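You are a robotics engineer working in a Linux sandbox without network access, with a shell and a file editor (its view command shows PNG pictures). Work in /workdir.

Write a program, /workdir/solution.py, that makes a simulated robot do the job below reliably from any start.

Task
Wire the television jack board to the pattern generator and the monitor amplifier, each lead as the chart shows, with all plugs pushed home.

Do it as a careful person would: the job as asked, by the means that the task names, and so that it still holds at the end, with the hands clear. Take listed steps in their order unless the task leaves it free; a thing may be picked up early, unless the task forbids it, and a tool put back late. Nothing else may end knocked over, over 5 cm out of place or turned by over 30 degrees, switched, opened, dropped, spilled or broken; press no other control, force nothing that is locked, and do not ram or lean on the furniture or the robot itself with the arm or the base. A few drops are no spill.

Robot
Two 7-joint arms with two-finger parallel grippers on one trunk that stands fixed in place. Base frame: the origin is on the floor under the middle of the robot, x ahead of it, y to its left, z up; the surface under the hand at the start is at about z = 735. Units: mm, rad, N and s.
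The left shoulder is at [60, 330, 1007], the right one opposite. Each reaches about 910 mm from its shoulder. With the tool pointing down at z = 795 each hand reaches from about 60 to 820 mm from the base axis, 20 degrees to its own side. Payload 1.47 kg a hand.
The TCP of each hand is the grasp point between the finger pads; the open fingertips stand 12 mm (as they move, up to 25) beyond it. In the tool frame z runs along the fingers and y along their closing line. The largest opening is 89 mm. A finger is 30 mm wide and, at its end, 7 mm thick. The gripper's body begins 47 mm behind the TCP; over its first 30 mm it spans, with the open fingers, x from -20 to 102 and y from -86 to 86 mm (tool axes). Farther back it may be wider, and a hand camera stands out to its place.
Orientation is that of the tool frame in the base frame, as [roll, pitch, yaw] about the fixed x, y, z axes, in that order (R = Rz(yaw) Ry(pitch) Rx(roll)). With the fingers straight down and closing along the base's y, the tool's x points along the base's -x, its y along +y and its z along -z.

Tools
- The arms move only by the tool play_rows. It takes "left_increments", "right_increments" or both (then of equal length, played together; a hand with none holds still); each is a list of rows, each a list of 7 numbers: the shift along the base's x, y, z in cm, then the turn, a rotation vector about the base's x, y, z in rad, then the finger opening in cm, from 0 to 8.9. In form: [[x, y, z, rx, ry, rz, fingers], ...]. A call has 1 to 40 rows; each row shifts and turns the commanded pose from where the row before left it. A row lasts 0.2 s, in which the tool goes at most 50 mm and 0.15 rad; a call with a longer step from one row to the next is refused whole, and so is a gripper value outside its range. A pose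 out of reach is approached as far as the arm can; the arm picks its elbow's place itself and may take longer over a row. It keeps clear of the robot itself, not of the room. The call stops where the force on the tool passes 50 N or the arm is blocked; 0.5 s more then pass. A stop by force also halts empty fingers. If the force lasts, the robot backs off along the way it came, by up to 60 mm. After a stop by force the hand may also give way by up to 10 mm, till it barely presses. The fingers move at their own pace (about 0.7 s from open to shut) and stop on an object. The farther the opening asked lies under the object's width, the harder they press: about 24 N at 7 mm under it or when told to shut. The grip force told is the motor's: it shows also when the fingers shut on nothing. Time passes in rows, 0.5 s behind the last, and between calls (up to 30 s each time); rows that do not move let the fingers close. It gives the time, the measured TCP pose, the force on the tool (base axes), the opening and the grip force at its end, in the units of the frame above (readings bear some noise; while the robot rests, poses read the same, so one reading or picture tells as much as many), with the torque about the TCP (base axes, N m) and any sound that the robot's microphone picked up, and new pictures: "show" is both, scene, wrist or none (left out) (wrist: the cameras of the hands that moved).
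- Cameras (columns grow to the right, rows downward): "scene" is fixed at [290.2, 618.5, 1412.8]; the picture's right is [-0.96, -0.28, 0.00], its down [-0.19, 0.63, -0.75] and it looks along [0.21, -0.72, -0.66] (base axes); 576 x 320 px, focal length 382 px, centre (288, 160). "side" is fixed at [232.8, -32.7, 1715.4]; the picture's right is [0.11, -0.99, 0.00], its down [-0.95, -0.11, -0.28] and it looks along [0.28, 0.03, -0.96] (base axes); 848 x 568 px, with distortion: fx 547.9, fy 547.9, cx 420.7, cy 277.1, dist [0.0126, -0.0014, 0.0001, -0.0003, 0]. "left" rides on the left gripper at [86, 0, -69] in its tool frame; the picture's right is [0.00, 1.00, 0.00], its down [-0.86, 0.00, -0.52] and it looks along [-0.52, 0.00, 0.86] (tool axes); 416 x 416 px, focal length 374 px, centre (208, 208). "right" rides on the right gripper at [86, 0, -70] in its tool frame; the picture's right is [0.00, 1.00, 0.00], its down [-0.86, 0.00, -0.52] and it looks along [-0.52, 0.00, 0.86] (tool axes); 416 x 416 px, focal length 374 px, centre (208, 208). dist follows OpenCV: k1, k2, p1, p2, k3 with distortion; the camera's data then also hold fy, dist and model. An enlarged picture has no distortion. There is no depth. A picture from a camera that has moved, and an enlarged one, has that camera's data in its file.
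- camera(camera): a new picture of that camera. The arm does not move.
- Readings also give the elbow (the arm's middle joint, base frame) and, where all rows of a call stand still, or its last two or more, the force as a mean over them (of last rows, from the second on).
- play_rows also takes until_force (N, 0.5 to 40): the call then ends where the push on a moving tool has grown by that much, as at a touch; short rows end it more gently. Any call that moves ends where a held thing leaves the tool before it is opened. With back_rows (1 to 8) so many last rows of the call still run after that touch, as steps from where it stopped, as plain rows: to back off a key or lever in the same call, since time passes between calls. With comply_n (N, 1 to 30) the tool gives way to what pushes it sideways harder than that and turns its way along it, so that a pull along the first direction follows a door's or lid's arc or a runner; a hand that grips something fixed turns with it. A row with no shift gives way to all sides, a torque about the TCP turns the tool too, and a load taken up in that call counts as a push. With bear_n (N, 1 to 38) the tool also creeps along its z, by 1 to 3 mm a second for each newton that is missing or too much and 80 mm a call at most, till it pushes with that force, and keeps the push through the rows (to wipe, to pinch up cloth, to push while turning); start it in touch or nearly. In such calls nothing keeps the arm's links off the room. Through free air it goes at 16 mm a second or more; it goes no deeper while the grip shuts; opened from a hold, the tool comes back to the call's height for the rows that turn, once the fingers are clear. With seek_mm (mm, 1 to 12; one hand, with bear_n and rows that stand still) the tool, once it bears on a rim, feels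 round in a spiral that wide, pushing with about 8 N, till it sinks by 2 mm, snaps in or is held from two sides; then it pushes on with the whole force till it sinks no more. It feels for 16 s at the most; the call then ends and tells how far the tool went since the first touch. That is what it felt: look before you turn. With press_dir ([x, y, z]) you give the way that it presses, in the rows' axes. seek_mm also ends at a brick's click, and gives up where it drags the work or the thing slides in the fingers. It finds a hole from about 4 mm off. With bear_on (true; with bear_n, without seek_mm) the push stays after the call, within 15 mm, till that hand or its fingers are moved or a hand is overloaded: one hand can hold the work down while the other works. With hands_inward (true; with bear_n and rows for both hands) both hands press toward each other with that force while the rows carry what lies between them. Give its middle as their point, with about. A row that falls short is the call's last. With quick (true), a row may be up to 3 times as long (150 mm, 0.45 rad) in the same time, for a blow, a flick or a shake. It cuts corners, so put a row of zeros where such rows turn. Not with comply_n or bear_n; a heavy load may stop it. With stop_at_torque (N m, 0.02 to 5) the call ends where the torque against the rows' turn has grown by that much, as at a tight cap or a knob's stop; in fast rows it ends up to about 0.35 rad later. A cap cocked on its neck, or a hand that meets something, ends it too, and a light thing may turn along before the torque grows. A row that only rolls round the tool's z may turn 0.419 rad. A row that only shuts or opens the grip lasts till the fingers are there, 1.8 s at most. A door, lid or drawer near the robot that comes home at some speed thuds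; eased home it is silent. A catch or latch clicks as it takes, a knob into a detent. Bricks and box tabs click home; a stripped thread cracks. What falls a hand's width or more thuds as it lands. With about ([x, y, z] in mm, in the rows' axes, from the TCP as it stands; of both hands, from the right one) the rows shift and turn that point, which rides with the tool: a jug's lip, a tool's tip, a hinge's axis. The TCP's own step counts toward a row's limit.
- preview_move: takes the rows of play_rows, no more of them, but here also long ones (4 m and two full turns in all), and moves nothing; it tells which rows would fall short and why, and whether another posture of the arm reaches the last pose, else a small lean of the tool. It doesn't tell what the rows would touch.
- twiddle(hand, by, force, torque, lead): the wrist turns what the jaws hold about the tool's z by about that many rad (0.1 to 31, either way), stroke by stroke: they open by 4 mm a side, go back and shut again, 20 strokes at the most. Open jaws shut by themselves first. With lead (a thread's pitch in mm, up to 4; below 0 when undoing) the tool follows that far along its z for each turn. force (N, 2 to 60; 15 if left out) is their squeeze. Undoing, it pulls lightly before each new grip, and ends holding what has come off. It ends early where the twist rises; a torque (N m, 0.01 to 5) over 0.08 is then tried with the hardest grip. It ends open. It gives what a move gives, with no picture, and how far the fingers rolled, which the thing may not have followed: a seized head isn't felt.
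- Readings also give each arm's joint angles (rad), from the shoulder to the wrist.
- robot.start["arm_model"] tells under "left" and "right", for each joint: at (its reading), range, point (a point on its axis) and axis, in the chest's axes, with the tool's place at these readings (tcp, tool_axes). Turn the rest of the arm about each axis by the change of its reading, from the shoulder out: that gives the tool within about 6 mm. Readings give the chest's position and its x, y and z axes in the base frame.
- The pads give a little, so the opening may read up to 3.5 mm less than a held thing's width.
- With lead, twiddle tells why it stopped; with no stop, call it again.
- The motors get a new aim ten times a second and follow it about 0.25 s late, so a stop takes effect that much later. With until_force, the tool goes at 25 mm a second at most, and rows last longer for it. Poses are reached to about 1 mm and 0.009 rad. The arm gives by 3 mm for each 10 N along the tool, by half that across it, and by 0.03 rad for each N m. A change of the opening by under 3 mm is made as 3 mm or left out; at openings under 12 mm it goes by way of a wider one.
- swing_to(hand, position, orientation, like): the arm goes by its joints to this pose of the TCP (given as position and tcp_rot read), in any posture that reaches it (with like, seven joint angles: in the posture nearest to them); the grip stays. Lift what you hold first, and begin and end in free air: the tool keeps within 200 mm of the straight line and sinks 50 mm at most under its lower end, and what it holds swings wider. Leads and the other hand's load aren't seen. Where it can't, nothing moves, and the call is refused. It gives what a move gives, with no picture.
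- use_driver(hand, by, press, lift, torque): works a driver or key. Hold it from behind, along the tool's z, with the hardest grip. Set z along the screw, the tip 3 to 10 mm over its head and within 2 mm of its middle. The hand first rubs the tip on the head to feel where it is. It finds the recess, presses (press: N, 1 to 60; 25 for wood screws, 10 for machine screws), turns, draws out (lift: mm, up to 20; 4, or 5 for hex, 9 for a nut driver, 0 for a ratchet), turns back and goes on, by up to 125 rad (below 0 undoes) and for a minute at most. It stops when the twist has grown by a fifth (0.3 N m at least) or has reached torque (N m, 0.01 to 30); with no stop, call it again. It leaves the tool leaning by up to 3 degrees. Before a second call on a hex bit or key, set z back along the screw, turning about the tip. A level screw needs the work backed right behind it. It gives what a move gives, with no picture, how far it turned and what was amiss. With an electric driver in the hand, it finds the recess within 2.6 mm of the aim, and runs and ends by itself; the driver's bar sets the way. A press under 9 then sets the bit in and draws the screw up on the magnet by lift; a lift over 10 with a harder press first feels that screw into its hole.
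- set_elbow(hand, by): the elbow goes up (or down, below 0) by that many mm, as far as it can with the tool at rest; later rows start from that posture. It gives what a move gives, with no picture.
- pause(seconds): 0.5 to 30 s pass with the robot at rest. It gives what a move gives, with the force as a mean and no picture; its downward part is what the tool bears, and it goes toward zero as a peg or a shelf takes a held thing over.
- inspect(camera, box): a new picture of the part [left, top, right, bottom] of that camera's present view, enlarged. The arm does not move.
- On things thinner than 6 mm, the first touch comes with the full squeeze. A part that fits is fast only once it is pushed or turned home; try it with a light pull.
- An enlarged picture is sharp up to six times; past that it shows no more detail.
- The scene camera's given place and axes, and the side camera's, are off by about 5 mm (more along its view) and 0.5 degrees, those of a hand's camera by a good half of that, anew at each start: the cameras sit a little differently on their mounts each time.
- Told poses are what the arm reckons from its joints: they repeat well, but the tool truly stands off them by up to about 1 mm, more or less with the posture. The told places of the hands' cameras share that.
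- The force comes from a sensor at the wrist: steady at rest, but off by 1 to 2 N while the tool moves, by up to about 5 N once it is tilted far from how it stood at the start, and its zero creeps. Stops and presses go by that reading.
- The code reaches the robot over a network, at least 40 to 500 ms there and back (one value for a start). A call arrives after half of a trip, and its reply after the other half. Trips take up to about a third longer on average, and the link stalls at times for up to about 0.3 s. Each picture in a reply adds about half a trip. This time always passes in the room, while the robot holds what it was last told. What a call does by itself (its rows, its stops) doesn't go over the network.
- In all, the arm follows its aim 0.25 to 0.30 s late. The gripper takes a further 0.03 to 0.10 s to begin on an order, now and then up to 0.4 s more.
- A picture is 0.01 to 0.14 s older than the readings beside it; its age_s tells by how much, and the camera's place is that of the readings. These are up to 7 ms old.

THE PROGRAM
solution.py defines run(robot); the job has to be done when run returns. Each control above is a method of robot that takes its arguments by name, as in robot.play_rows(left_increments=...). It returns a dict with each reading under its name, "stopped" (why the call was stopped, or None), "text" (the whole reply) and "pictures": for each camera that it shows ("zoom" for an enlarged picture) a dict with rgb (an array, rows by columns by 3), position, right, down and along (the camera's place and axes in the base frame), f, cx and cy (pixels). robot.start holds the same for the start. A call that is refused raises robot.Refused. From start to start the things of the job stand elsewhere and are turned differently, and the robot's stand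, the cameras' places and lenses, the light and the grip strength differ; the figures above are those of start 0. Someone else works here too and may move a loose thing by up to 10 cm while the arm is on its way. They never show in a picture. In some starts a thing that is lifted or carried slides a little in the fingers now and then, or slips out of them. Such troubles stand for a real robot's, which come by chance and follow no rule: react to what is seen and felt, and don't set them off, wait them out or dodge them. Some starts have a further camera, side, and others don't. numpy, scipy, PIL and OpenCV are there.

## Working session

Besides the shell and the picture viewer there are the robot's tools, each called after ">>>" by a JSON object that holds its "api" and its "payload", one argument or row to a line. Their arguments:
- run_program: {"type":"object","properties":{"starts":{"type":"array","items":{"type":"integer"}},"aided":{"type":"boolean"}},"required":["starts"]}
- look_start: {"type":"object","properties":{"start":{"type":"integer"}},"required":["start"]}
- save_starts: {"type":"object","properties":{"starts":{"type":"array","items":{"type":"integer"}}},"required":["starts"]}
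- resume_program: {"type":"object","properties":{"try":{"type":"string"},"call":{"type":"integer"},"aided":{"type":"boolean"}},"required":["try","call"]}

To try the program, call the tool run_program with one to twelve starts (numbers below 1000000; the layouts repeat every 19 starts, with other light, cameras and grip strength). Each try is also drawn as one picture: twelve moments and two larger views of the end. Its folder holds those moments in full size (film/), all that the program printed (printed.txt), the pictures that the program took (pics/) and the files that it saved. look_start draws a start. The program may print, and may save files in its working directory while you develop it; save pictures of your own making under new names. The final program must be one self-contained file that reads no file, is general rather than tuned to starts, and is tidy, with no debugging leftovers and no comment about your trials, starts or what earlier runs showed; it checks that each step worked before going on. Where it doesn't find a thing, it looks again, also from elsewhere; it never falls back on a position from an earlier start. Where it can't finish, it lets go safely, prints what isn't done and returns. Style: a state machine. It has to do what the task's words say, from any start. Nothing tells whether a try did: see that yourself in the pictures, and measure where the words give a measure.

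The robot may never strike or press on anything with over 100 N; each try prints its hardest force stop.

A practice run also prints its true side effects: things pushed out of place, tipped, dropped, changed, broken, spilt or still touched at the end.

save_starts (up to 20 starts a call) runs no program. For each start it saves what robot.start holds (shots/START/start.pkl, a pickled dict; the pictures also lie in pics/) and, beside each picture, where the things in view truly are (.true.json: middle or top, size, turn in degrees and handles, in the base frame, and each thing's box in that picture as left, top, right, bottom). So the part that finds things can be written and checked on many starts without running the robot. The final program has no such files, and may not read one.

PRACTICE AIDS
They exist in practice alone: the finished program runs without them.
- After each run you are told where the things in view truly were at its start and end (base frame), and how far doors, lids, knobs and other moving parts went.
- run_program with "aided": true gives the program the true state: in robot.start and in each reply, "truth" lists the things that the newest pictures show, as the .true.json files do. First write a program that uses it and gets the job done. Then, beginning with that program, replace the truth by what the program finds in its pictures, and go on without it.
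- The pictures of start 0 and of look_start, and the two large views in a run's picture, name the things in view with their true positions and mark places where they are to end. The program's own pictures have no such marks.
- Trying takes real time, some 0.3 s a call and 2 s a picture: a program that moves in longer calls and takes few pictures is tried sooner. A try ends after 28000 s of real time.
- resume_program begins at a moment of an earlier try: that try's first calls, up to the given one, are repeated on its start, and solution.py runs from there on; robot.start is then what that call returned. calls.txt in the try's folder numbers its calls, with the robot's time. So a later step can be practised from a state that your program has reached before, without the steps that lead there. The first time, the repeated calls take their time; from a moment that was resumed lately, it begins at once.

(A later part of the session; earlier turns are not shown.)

```bash
cd /workdir && for x in 38:129 40:62 40:164 40:174 50:187 50:268 50:278 50:196 50:206; do r=${x%:*}; n=${x#*:}; echo "--- $r $n"; grep -B12 "pic $n\$" runs/022_start$r/log.txt | sed 's/  */ /g' | cut -c1-130 | grep -v "^==\|pic"; done
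```

```text
--- 38 129
r t=727.8 [ 518.5 -121.3 790.2] [ 2.3 -0.1 -0.1] F [ 0.4 -0.1 0.4] T [0.03, 0.06, -0.02] w 0.00 19.00 
r t=729.9 [519.7 -97. 790.7] [2.3 0.5 0. ] F [-0.2 -0.2 0.5] T [0.05, -0.03, -0.01] w 0.00 18.70 
r t=731.1 [519.7 -97. 790.8] [2.3 0.5 0. ] F [-0.1 -0.2 0.5] T [0.05, -0.02, -0.01] w 20.10 0.00 
r t=731.9 [518.4 -96.6 791.5] [ 2.3 -0.1 -0.1] F [ 0.1 -0.3 0.5] T [0.05, 0.01, -0.01] w 20.10 0.10 
r t=734.9 [518.7 -97. 772.4] [ 2.3 -0.1 -0.1] F [-0.1 -0.4 1. ] T [0.01, 0.01, 0.0] w 20.10 0.00 stopped in row 11 (right hand): t
touch 0.25 aside [ -0.05 -24. -0. ]
r t=735.7 [518.7 -97.1 773.6] [ 2.3 -0.1 -0.1] F [ 0.2 -0.3 0.5] T [0.04, 0.01, -0.01] w 20.10 0.00 
r t=736.9 [518.7 -97.1 773.5] [ 2.3 -0.1 -0.1] F [ 0.1 -0.2 0.4] T [0.03, 0.02, -0.02] w 13.30 27.00 
r t=738.5 [518.6 -97. 787.1] [ 2.3 -0.1 -0.1] F [-0.2 -0.4 0.4] T [0.06, -0.03, -0.01] w 13.30 26.90 
r t=740.5 [ 517.8 -120.5 787.6] [ 2.3 -0.1 -0.1] F [ 0.5 -0.1 0.3] T [0.02, 0.09, 0.0] w 13.30 26.90 
r t=743.5 [ 517.2 -120.9 838.7] [ 2.3 -0.1 -0.1] F [ 0.2 -0.4 0.1] T [0.07, 0.03, -0.03] w 13.30 26.70 
--- 40 62
r t=200.2 [618. 61.7 876.6] [-0.1 -0.2 -0.1] F [ 0.1 -0.2 0.2] T [0.02, 0.02, 0.0] w 0.00 19.00 
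r t=204.9 [617.7 62.1 790.3] [-0. 0.3 0.3] F [ 0.1 -0.2 0.2] T [0.02, 0.02, 0.01] w 0.00 18.50 
r t=206.1 [618.2 61.5 790.4] [-0. -0.1 -0.1] F [ 0.1 -0.2 0.2] T [0.03, 0.02, 0.02] w 0.00 18.30 
r t=207.6 [618.2 61.5 790.3] [-0. -0.1 -0.3] F [-0.1 -0.2 0.2] T [0.03, 0.0, 0.01] w 20.00 0.00 
r t=210.5 [617.5 61.5 771.5] [-0. -0.1 -0.1] F [ 0.1 -0.7 0.8] T [0.07, 0.02, 0.0] w 20.00 0.10 stopped in row 11 (right hand): th
touch 0.38 aside [-0. 0. 0.]
r t=211.4 [617.6 61.5 772.3] [-0. -0.1 -0.1] F [ 0.2 -0.3 0.2] T [0.02, 0.02, 0.01] w 20.00 0.10 
r t=212.7 [617.7 61.5 772.4] [-0. -0.1 -0.1] F [ 0.2 -0.4 0.4] T [0.03, 0.02, 0.01] w 13.10 24.40 
r t=214.3 [617.6 61.5 786.6] [-0. -0.1 -0.1] F [ 0. -0.3 0. ] T [0.03, 0.02, 0.0] w 13.10 23.80 
r t=215.6 [617.6 61.5 786.5] [-0. -0.1 -0.1] F [ 0. -0.3 -0.1] T [0.03, 0.01, 0.0] w 13.10 24.10 
r t=218.7 [617.5 61.7 838.3] [-0.1 -0.1 -0.1] F [ 0. -0.2 0.2] T [0.02, 0.01, 0.0] w 13.10 23.80 
--- 40 164
r t=1119.0 [627.1 52. 788.8] [14.7 -0.1 0.2] F [ 0.2 -0.8 -0.1] T [0.12, 0.04, 0.0] w 0.00 17.20 
r t=1120.5 [626.7 58. 790.7] [14.7 -0.1 0.2] F [ 0.2 -0.9 -0.3] T [0.14, 0.04, 0.0] w 0.00 17.20 
r t=1121.7 [626.6 58.1 790.7] [14.7 -0.3 -0.3] F [-0.3 -1.2 -0.3] T [0.13, 0.01, 0.01] w 20.00 0.00 
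r t=1122.5 [627.2 57.4 789.9] [14.7 0.3 0.2] F [-0.1 -0.9 -0.2] T [0.11, 0.03, 0.01] w 20.00 0.20 
r t=1125.5 [627.6 57.8 771.6] [14.7 0.3 0.2] F [-0.5 -1.2 0.8] T [0.09, 0.02, 0.0] w 20.00 0.40 stopped in row 11 (right hand): th
touch 0.61 aside [ 0.01 -6. -0. ]
r t=1126.4 [627.4 57.7 772.6] [14.7 0.3 0.2] F [-0.4 -0.8 0. ] T [0.08, 0.02, -0.01] w 20.00 0.00 
r t=1127.6 [627.5 57.7 772.6] [14.7 0.3 0.2] F [ 0.2 -0.5 0. ] T [0.06, 0.04, -0.02] w 13.10 23.90 
r t=1129.3 [626.9 57.7 786.2] [14.7 0.3 0.2] F [ 0. -0.7 -0.2] T [0.11, 0.02, -0.01] w 13.10 23.90 
r t=1130.9 [618.5 51.7 786.6] [14.7 0.3 0.2] F [ 0.4 -0.6 -0.3] T [0.09, 0.07, 0.0] w 13.10 24.20 
r t=1134.0 [618.1 51.6 838.5] [14.7 0.3 0.2] F [ 0.2 -0.7 -0.4] T [0.1, 0.04, -0.01] w 13.10 24.10 
--- 40 174
l t=1210.1 [617. 322.5 876.5] [-0.2 -0. -0.1] F [ 0.4 -0.5 0.4] T [0.07, 0.06, 0.0] w 0.00 18.10 
l t=1214.7 [617. 323.3 790.6] [-0.6 -0.3 0.2] F [ 0.4 -0.5 -0.3] T [0.06, 0.06, 0.02] w 0.00 17.60 
l t=1216.0 [617.2 323.2 789.9] [-0.1 0.1 -0.1] F [ 0.2 -1. -0.1] T [0.13, 0.04, 0.01] w 0.00 17.00 
l t=1217.3 [617.2 323.3 789.8] [-0.1 0.1 -0.1] F [ 0.2 -1. 0. ] T [0.14, 0.04, 0.01] w 20.00 0.20 
l t=1220.2 [617.5 323. 771.8] [-0.1 0.1 -0.1] F [ 0.3 -0.6 -0.1] T [0.08, 0.06, 0.01] w 20.00 0.10 stopped in row 11 (left hand): 
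touch 0.62 aside [-0. 0. 0.]
l t=1221.1 [617.3 323.3 772.7] [-0.1 0.1 -0.1] F [ 0.2 -0.7 -0.5] T [0.1, 0.03, 0.01] w 20.00 0.00 
l t=1222.3 [617.3 323.3 772.6] [-0.1 0.1 -0.1] F [ 0.1 -0.5 -0.5] T [0.08, 0.03, 0.01] w 13.10 24.00 
l t=1224.0 [617.4 323.3 786.7] [-0.1 0.1 -0.1] F [ 0.3 -0.5 -0.3] T [0.07, 0.05, 0.02] w 13.10 24.00 
l t=1225.3 [617.3 323.3 786.6] [-0.1 0.1 -0.1] F [ 0.2 -0.5 -0.2] T [0.07, 0.03, 0.01] w 13.10 23.80 
l t=1228.4 [617.5 322.7 838.8] [-0.1 0.1 -0.1] F [ 0.2 -1.1 -0.2] T [0.16, 0.04, 0.01] w 13.10 23.90 
--- 50 187
l t=1124.9 [567.3 128. 875.9] [ 0.2 -0.1 -0. ] F [0.5 0.3 0. ] T [-0.07, 0.09, 0.0] w 0.00 21.50 
l t=1129.6 [566.7 128. 791.5] [-0.2 0. -0. ] F [0.4 0.2 0.1] T [-0.05, 0.07, 0.0] w 0.00 21.70 
l t=1131.3 [567.6 113.6 789.9] [ 0.3 0.1 -0. ] F [ 0.2 0.3 -0.1] T [-0.07, 0.05, 0.0] w 0.00 21.50 
l t=1132.8 [567.6 113.6 789.9] [ 0.3 0.1 -0. ] F [0.4 0.2 0. ] T [-0.04, 0.07, 0.0] w 20.10 0.10 
l t=1135.7 [567.4 113. 771.6] [ 0.3 0.1 -0. ] F [0.2 0.4 0.5] T [-0.05, 0.07, 0.01] w 20.10 0.00 stopped in row 11 (left hand): th
touch 0.11 aside [-0.16 15. 0. ]
l t=1136.6 [567.5 113.1 772.6] [ 0.3 0.1 -0. ] F [0.3 0.2 0.1] T [-0.05, 0.06, 0.0] w 20.10 0.10 
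l t=1137.9 [567.5 113.1 772.6] [ 0.3 0.1 -0. ] F [0.3 0.2 0.2] T [-0.04, 0.07, -0.01] w 13.30 28.20 
l t=1139.5 [567.8 113.3 786.7] [ 0.3 0.1 -0. ] F [ 0.5 0.1 -0.2] T [-0.03, 0.1, -0.01] w 13.30 27.80 
l t=1141.4 [564.5 127.6 786.3] [ 0.3 0.1 -0. ] F [ 0.6 -0.1 0. ] T [0.0, 0.09, 0.0] w 13.30 28.00 
l t=1144.6 [564.7 127.8 838.6] [ 0.3 0.1 -0. ] F [ 0.4 0.2 -0.3] T [-0.05, 0.09, -0.01] w 13.30 27.90 
--- 50 268
r t=1896.5 [ 568.1 -322.8 876.2] [ 0. -0.1 0. ] F [ 0.7 1.4 -1.3] T [-0.21, 0.1, -0.02] w 0.00 20.00 
r t=1901.2 [ 568.4 -322.7 789.7] [ 0. -0.1 0. ] F [ 1. 1.5 -1.3] T [-0.21, 0.14, -0.02] w 0.00 20.30 
r t=1902.7 [ 567.3 -317.7 790. ] [ 0. -0.1 0. ] F [ 0.7 1.6 -1.3] T [-0.23, 0.1, -0.02] w 0.00 20.00 
r t=1904.1 [ 567.3 -317.8 790. ] [ 0. -0.1 0. ] F [ 0.6 1.5 -1.2] T [-0.21, 0.09, -0.02] w 20.10 0.00 
r t=1907.0 [ 567.6 -318. 770.8] [ 0. -0.1 0. ] F [ 0.6 1.2 -0.9] T [-0.17, 0.07, -0.02] w 20.10 0.00 stopped in row 11 (right hand
touch 0.08 aside [ 0.06 -6. -0. ]
r t=1907.9 [ 567.5 -317.9 772. ] [ 0. -0.1 0. ] F [ 0.6 1.3 -1. ] T [-0.19, 0.08, -0.01] w 20.10 0.10 
r t=1909.2 [ 567.6 -317.9 772. ] [ 0. -0.1 0. ] F [ 0.7 1.3 -1.2] T [-0.19, 0.1, -0.02] w 13.30 28.00 
r t=1910.9 [ 567.4 -317.7 786.1] [ 0. -0.1 0. ] F [ 0.7 1.4 -1.5] T [-0.22, 0.1, -0.02] w 13.30 27.80 
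r t=1912.5 [ 567.7 -323.9 786. ] [ 0. -0.1 0. ] F [ 0.4 1.8 -1.3] T [-0.27, 0.06, -0.02] w 13.30 28.00 
r t=1915.7 [ 567.2 -324.2 838.7] [ 0. -0.1 0. ] F [ 0.7 1.6 -1.2] T [-0.24, 0.11, -0.02] w 13.30 28.10 
--- 50 278
r t=1971.7 [ 568.4 -376.5 875.7] [2.3 0.3 0.1] F [ 0.8 1.7 -1.1] T [-0.25, 0.11, -0.02] w 0.00 21.40 
r t=1976.3 [ 568.3 -376.7 789.1] [ 2.3 -0.1 -0. ] F [ 0.8 1.4 -1.3] T [-0.21, 0.11, -0.02] w 0.00 20.60 
r t=1978.0 [ 568. -362.3 790.1] [ 2.2 -0.1 -0.2] F [ 0.7 1.4 -1.2] T [-0.2, 0.1, -0.02] w 0.00 21.90 
r t=1979.3 [ 568. -362.2 790. ] [ 2.2 -0.1 -0. ] F [ 0.7 1.4 -1.4] T [-0.2, 0.09, -0.02] w 20.10 0.00 
r t=1982.3 [ 568.1 -362. 771.1] [ 2.2 -0.1 -0. ] F [ 0. 1.4 -0.7] T [-0.19, 0.06, -0.01] w 20.10 0.20 stopped in row 11 (right han
touch 0.38 aside [ 0.16 -15. -0. ]
r t=1983.2 [ 568. -362.1 772. ] [ 2.2 -0.1 -0. ] F [ 0.4 1.6 -1.3] T [-0.23, 0.05, -0.02] w 20.10 0.10 
r t=1984.5 [ 568. -362. 772.] [ 2.2 -0.1 -0. ] F [ 0.6 1.5 -1.3] T [-0.2, 0.08, -0.02] w 13.30 27.70 
r t=1986.2 [ 568.1 -362.1 786.4] [ 2.2 -0.1 -0.2] F [ 0.3 1.9 -1.4] T [-0.27, 0.04, -0.03] w 13.30 28.10 
r t=1988.0 [ 568.1 -376.8 786.1] [ 2.2 -0.1 -0. ] F [ 0.6 1.8 -1.4] T [-0.26, 0.08, -0.03] w 13.30 28.10 
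r t=1991.2 [ 568.1 -376.7 838.4] [ 2.2 -0.1 -0.2] F [ 0.6 1.7 -1.3] T [-0.25, 0.07, -0.04] w 13.30 27.90 
--- 50 196
r t=1199.4 [567.3 -37.3 876.1] [ 0.3 0.2 -0.4] F [ 0.3 0.8 -0.7] T [-0.12, 0.05, -0.02] w 0.00 20.90 
r t=1204.1 [566.9 -37.6 789.9] [0.3 0.1 0.1] F [ 0.2 0.9 -0.4] T [-0.13, 0.04, -0.01] w 0.00 21.60 
r t=1205.4 [567. -37.5 790. ] [0.3 0.1 0.1] F [ 0.4 0.9 -0.5] T [-0.14, 0.07, -0.02] w 0.00 21.90 
r t=1206.9 [567. -37.5 790. ] [0.3 0. 0.1] F [ 0.5 0.9 -0.5] T [-0.12, 0.07, -0.01] w 20.10 0.00 
r t=1209.9 [567.4 -37.4 770.7] [0.3 0. 0.1] F [ 0.2 0.4 -0.2] T [-0.07, 0.03, -0.01] w 20.10 0.20 stopped in row 11 (right hand): 
touch 0.10 aside [-0. 0. 0.]
r t=1210.8 [567.3 -37.5 771.7] [0.3 0.1 0.1] F [ 0.2 0.4 -0.7] T [-0.05, 0.04, -0.02] w 20.10 0.10 
r t=1212.1 [567.3 -37.5 771.7] [0.3 0.1 0.1] F [ 0.3 0.5 -0.8] T [-0.06, 0.04, -0.02] w 13.30 27.60 
r t=1213.7 [567.7 -37.1 786. ] [0.3 0.1 0.1] F [ 0.2 0.8 -0.6] T [-0.12, 0.03, -0.02] w 13.30 28.60 
r t=1215.0 [566.1 -37.2 785.8] [0.4 0.1 0.1] F [ 0.3 0.9 -0.5] T [-0.14, 0.04, -0.02] w 13.30 27.50 
r t=1218.2 [566.6 -37.5 838.4] [0.3 0.1 0.1] F [ 0.3 0.8 -0.8] T [-0.12, 0.05, -0.03] w 13.30 28.40 
--- 50 206
l t=1275.3 [567.6 127.8 875.8] [-4. 0. 0.2] F [0.6 0.3 0.1] T [-0.05, 0.1, 0.0] w 0.00 20.60 
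l t=1280.0 [567.8 128. 791.9] [-3.3 0. 0.1] F [0.7 0.3 0.1] T [-0.06, 0.13, -0.01] w 0.00 21.00 
l t=1281.8 [566.9 112.2 789.9] [-4. 0. 0.2] F [0.6 0.2 0. ] T [-0.06, 0.1, 0.0] w 0.00 20.20 
l t=1283.1 [567. 112.2 790. ] [-4. -0.1 0.1] F [0.6 0.2 0. ] T [-0.05, 0.11, 0.0] w 20.10 0.00 
l t=1286.0 [567.7 111.6 771.7] [-4. 0. 0.1] F [0.5 0.3 0.4] T [-0.06, 0.11, -0.01] w 20.10 0.10 stopped in row 11 (left hand): the
touch 0.27 aside [-0.16 15. 0. ]
l t=1286.9 [567.4 111.6 772.6] [-4. 0. 0.1] F [0.5 0.2 0. ] T [-0.05, 0.1, -0.01] w 20.10 0.10 
l t=1288.2 [567.5 111.6 772.6] [-4. 0. 0.1] F [0.7 0.3 0. ] T [-0.06, 0.12, -0.01] w 13.30 28.10 
l t=1289.9 [567.5 112.2 786.5] [-4. 0. 0.1] F [ 0.6 0.1 -0.2] T [-0.01, 0.1, -0.02] w 13.30 27.70 
l t=1291.8 [564.7 126.5 786.7] [-4. -0.1 0.1] F [0.4 0.1 0.1] T [-0.03, 0.07, -0.01] w 13.30 27.60 
l t=1294.9 [564. 126.9 838.1] [-4. -0.1 0.1] F [ 0.4 0.1 -0.2] T [-0.02, 0.08, 0.0] w 12.90 27.80 
```

```bash
cd /workdir && for x in 38:131 40:64 40:166 40:176 50:270 50:280; do r=${x%:*}; n=${x#*:}; echo "--- $r $n"; grep -A45 "pic $n\$" runs/022_start$r/log.txt | sed 's/T \[[^]]*\]//; s/  */ /g' | cut -c1-110 | grep  "^held\|snap\|INSERTED\|JUDGE\|ahead"; done
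```

```text
--- 38 131
held [-24.39 0. 19.12] -> [-24.32 0.01 19.05] 7.86 0.80
ahead [-0. 0.01 -0.18] 1.00
r t=763.7 [ 570.6 -245.8 811.3] [0.2 9.3 0. ] F [-18.1 -0.5 3.1] w 13.30 27.20 {'heard': 'snap'}
INSERTED ('MONITOR', 'VIDEO') True True (0, 0) [ 7.61 -0.39 0.24] [ 0.2 -0.5 0.1]
JUDGE ('MONITOR', 'VIDEO') 7.34 0.83
--- 40 64
held [-23.42 0.09 19.53] -> [-23.39 0.04 19.42] 7.04 0.76
ahead [-0. 0.35 0.16] 1.00
r t=240.0 [670.9 -19.8 810.3] [ 0.3 8.2 -0.3] F [-15.7 -0.8 2.1] w 13.10 23.90 {'heard': 'snap'}
INSERTED ('AV OUT', 'L') True True (0, 0) [7.51 0.05 0.07] [0.9 0.8 0.7]
JUDGE ('AV OUT', 'L') 7.51 0.92
--- 40 166
held [-23.08 0.01 19.11] -> [-23.04 0.05 19.04] 7.45 0.78
ahead [ 0. -0.21 -0.01] 1.00
r t=1174.2 [ 672. -130.8 809.9] [ 0.2 8.9 -0. ] F [-17.1 -1.3 1.9] w 13.10 24.20 {'heard': 'snap'}
INSERTED ('MONITOR', 'L') True True (0, 0) [7.49 0.41 0.07] [-1.3 1. 0.1]
JUDGE ('MONITOR', 'L') 7.27 0.71
--- 40 176
held [-24.27 0.07 19.61] -> [-23.13 0.1 20.25] 0.26 0.59
ahead [-0. -0.24 0.62] 0.99
l t=1269.2 [667.9 52.3 809.1] [-0.1 1.2 0.2] F [-16.4 2.8 3.6] w 13.10 24.20 {'heard': 'snap'}
INSERTED ('AV IN', 'R') True True (0, 0) [ 6.82 -0.36 -0.02] [ 0.8 -1. -2.7]
JUDGE ('AV IN', 'R') 7.67 0.89
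JUDGE ('GENERATOR', 'VIDEO') 7.40 0.89
JUDGE ('GENERATOR', 'L') 7.52 0.83
JUDGE ('GENERATOR', 'R') 7.51 0.83
--- 50 270
held [-22.03 -0.13 20.67] -> [-22.91 -0.16 20.12] 0.55 0.59
ahead [ 0. -0.12 0.43] 0.57
r t=1934.7 [ 618.7 -262.2 807.9] [-0. 1.3 -0.3] F [-15.7 0.9 4.1] w 13.30 27.80 {'heard': 'snap'}
INSERTED ('MONITOR', 'R') True True (0, 0) [ 6.83 -0.08 -0.53] [-1.5 2.8 -2.8]
JUDGE ('MONITOR', 'R') 7.23 0.92
--- 50 280
held [-23.01 0.17 19.87] -> [-22.99 -0.04 19.91] -0.30 0.54
ahead [ 0. -0.05 0.13] 0.79
r t=2035.7 [ 630.4 -148.7 807.6] [ 1.5 1.2 -0.4] F [-14.9 -0.4 2.6] w 12.90 27.90 {'heard': 'snap'}
INSERTED ('AV OUT', 'R') True True (0, 0) [ 7.21 -0.06 -0.25] [ 2.8 3.5 -2.2]
JUDGE ('AV OUT', 'R') 7.31 0.82
```

```bash
cd /workdir && grep -h "INSERTED" runs/*/log.txt | grep -c "True True"; grep "INSERTED" runs/*/log.txt | grep -v "True True" | cut -c1-140; grep -n "PRESSED" runs/*/log.txt | cut -c1-140; grep -n "JUDGE" runs/01[2-9]*/log.txt runs/02*/log.txt | awk '{ if ($(NF-1)<6.8 || $NF<0.55) print }' | cut -c1-120
```

```text
444
runs/014_start16/log.txt:INSERTED ('GENERATOR', 'VIDEO') False True (0, 0) [ 4.49 -0.2   2.16] [-1.7  0.  -0.1]
runs/014_start16/log.txt:340:PRESSED ('GENERATOR', 'VIDEO') (False, np.True_)
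runs/015_start32/log.txt:1070:PRESSED ('AV OUT', 'L') (False, np.False_)
runs/015_start32/log.txt:1095:PRESSED ('AV OUT', 'L') (False, np.False_)
runs/022_start50/log.txt:234:PRESSED ('AV OUT', 'VIDEO') (True, np.True_)
runs/022_start50/log.txt:287:PRESSED ('AV OUT', 'VIDEO') (False, np.True_)
runs/014_start12/log.txt:1608:JUDGE ('AV IN', 'L') 7.21 0.40
runs/014_start16/log.txt:348:JUDGE ('GENERATOR', 'VIDEO') 7.08 0.26
runs/014_start16/log.txt:1758:JUDGE ('MONITOR', 'R') -2.01 0.18
runs/014_start16/log.txt:1836:JUDGE ('MONITOR', 'R') 8.99 0.16
runs/014_start16/log.txt:1991:JUDGE ('MONITOR', 'VIDEO') 7.00 0.25
runs/015_start21/log.txt:995:JUDGE ('AV OUT', 'L') 3.96 0.08
runs/015_start21/log.txt:1003:JUDGE ('AV OUT', 'R') 6.76 0.06
runs/015_start21/log.txt:1026:JUDGE ('GENERATOR', 'L') 6.48 0.23
runs/015_start21/log.txt:1042:JUDGE ('AV IN', 'VIDEO') 2.74 0.01
runs/015_start21/log.txt:1058:JUDGE ('AV IN', 'L') -4.97 0.01
runs/015_start21/log.txt:1074:JUDGE ('AV OUT', 'VIDEO') -1.80 0.08
runs/015_start31/log.txt:1379:JUDGE ('AV IN', 'VIDEO') 6.80 0.23
runs/015_start32/log.txt:1050:JUDGE ('AV OUT', 'L') 4.57 0.64
runs/015_start32/log.txt:1078:JUDGE ('AV OUT', 'L') 4.32 0.63
runs/015_start32/log.txt:1103:JUDGE ('AV OUT', 'L') 3.98 0.53
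runs/015_start32/log.txt:1119:JUDGE ('AV OUT', 'L') 4.03 0.57
runs/015_start32/log.txt:2061:JUDGE ('AV OUT', 'L') -0.37 0.68
runs/015_start35/log.txt:985:JUDGE ('AV OUT', 'VIDEO') -4.22 0.13
runs/015_start35/log.txt:993:JUDGE ('AV OUT', 'L') 8.26 0.08
runs/015_start35/log.txt:1001:JUDGE ('AV OUT', 'R') 0.95 0.08
runs/015_start35/log.txt:1024:JUDGE ('GENERATOR', 'L') 6.26 0.24
runs/015_start35/log.txt:1040:JUDGE ('AV IN', 'VIDEO') -0.04 0.09
runs/015_start35/log.txt:1056:JUDGE ('AV IN', 'L') -1.02 0.12
runs/015_start36/log.txt:1093:JUDGE ('AV IN', 'VIDEO') 9.06 0.22
runs/015_start36/log.txt:1113:JUDGE ('AV IN', 'L') -5.00 0.27
runs/015_start36/log.txt:1133:JUDGE ('AV IN', 'R') 4.84 0.29
runs/015_start36/log.txt:1153:JUDGE ('AV OUT', 'VIDEO') 7.98 0.17
runs/015_start36/log.txt:1176:JUDGE ('AV OUT', 'L') 9.05 0.18
runs/015_start36/log.txt:1184:JUDGE ('AV OUT', 'R') -1.27 0.38
runs/022_start50/log.txt:193:JUDGE ('AV OUT', 'VIDEO') 5.75 0.66
runs/022_start50/log.txt:242:JUDGE ('AV OUT', 'VIDEO') 6.56 0.61
runs/022_start50/log.txt:295:JUDGE ('AV OUT', 'VIDEO') 9.08 0.25
```

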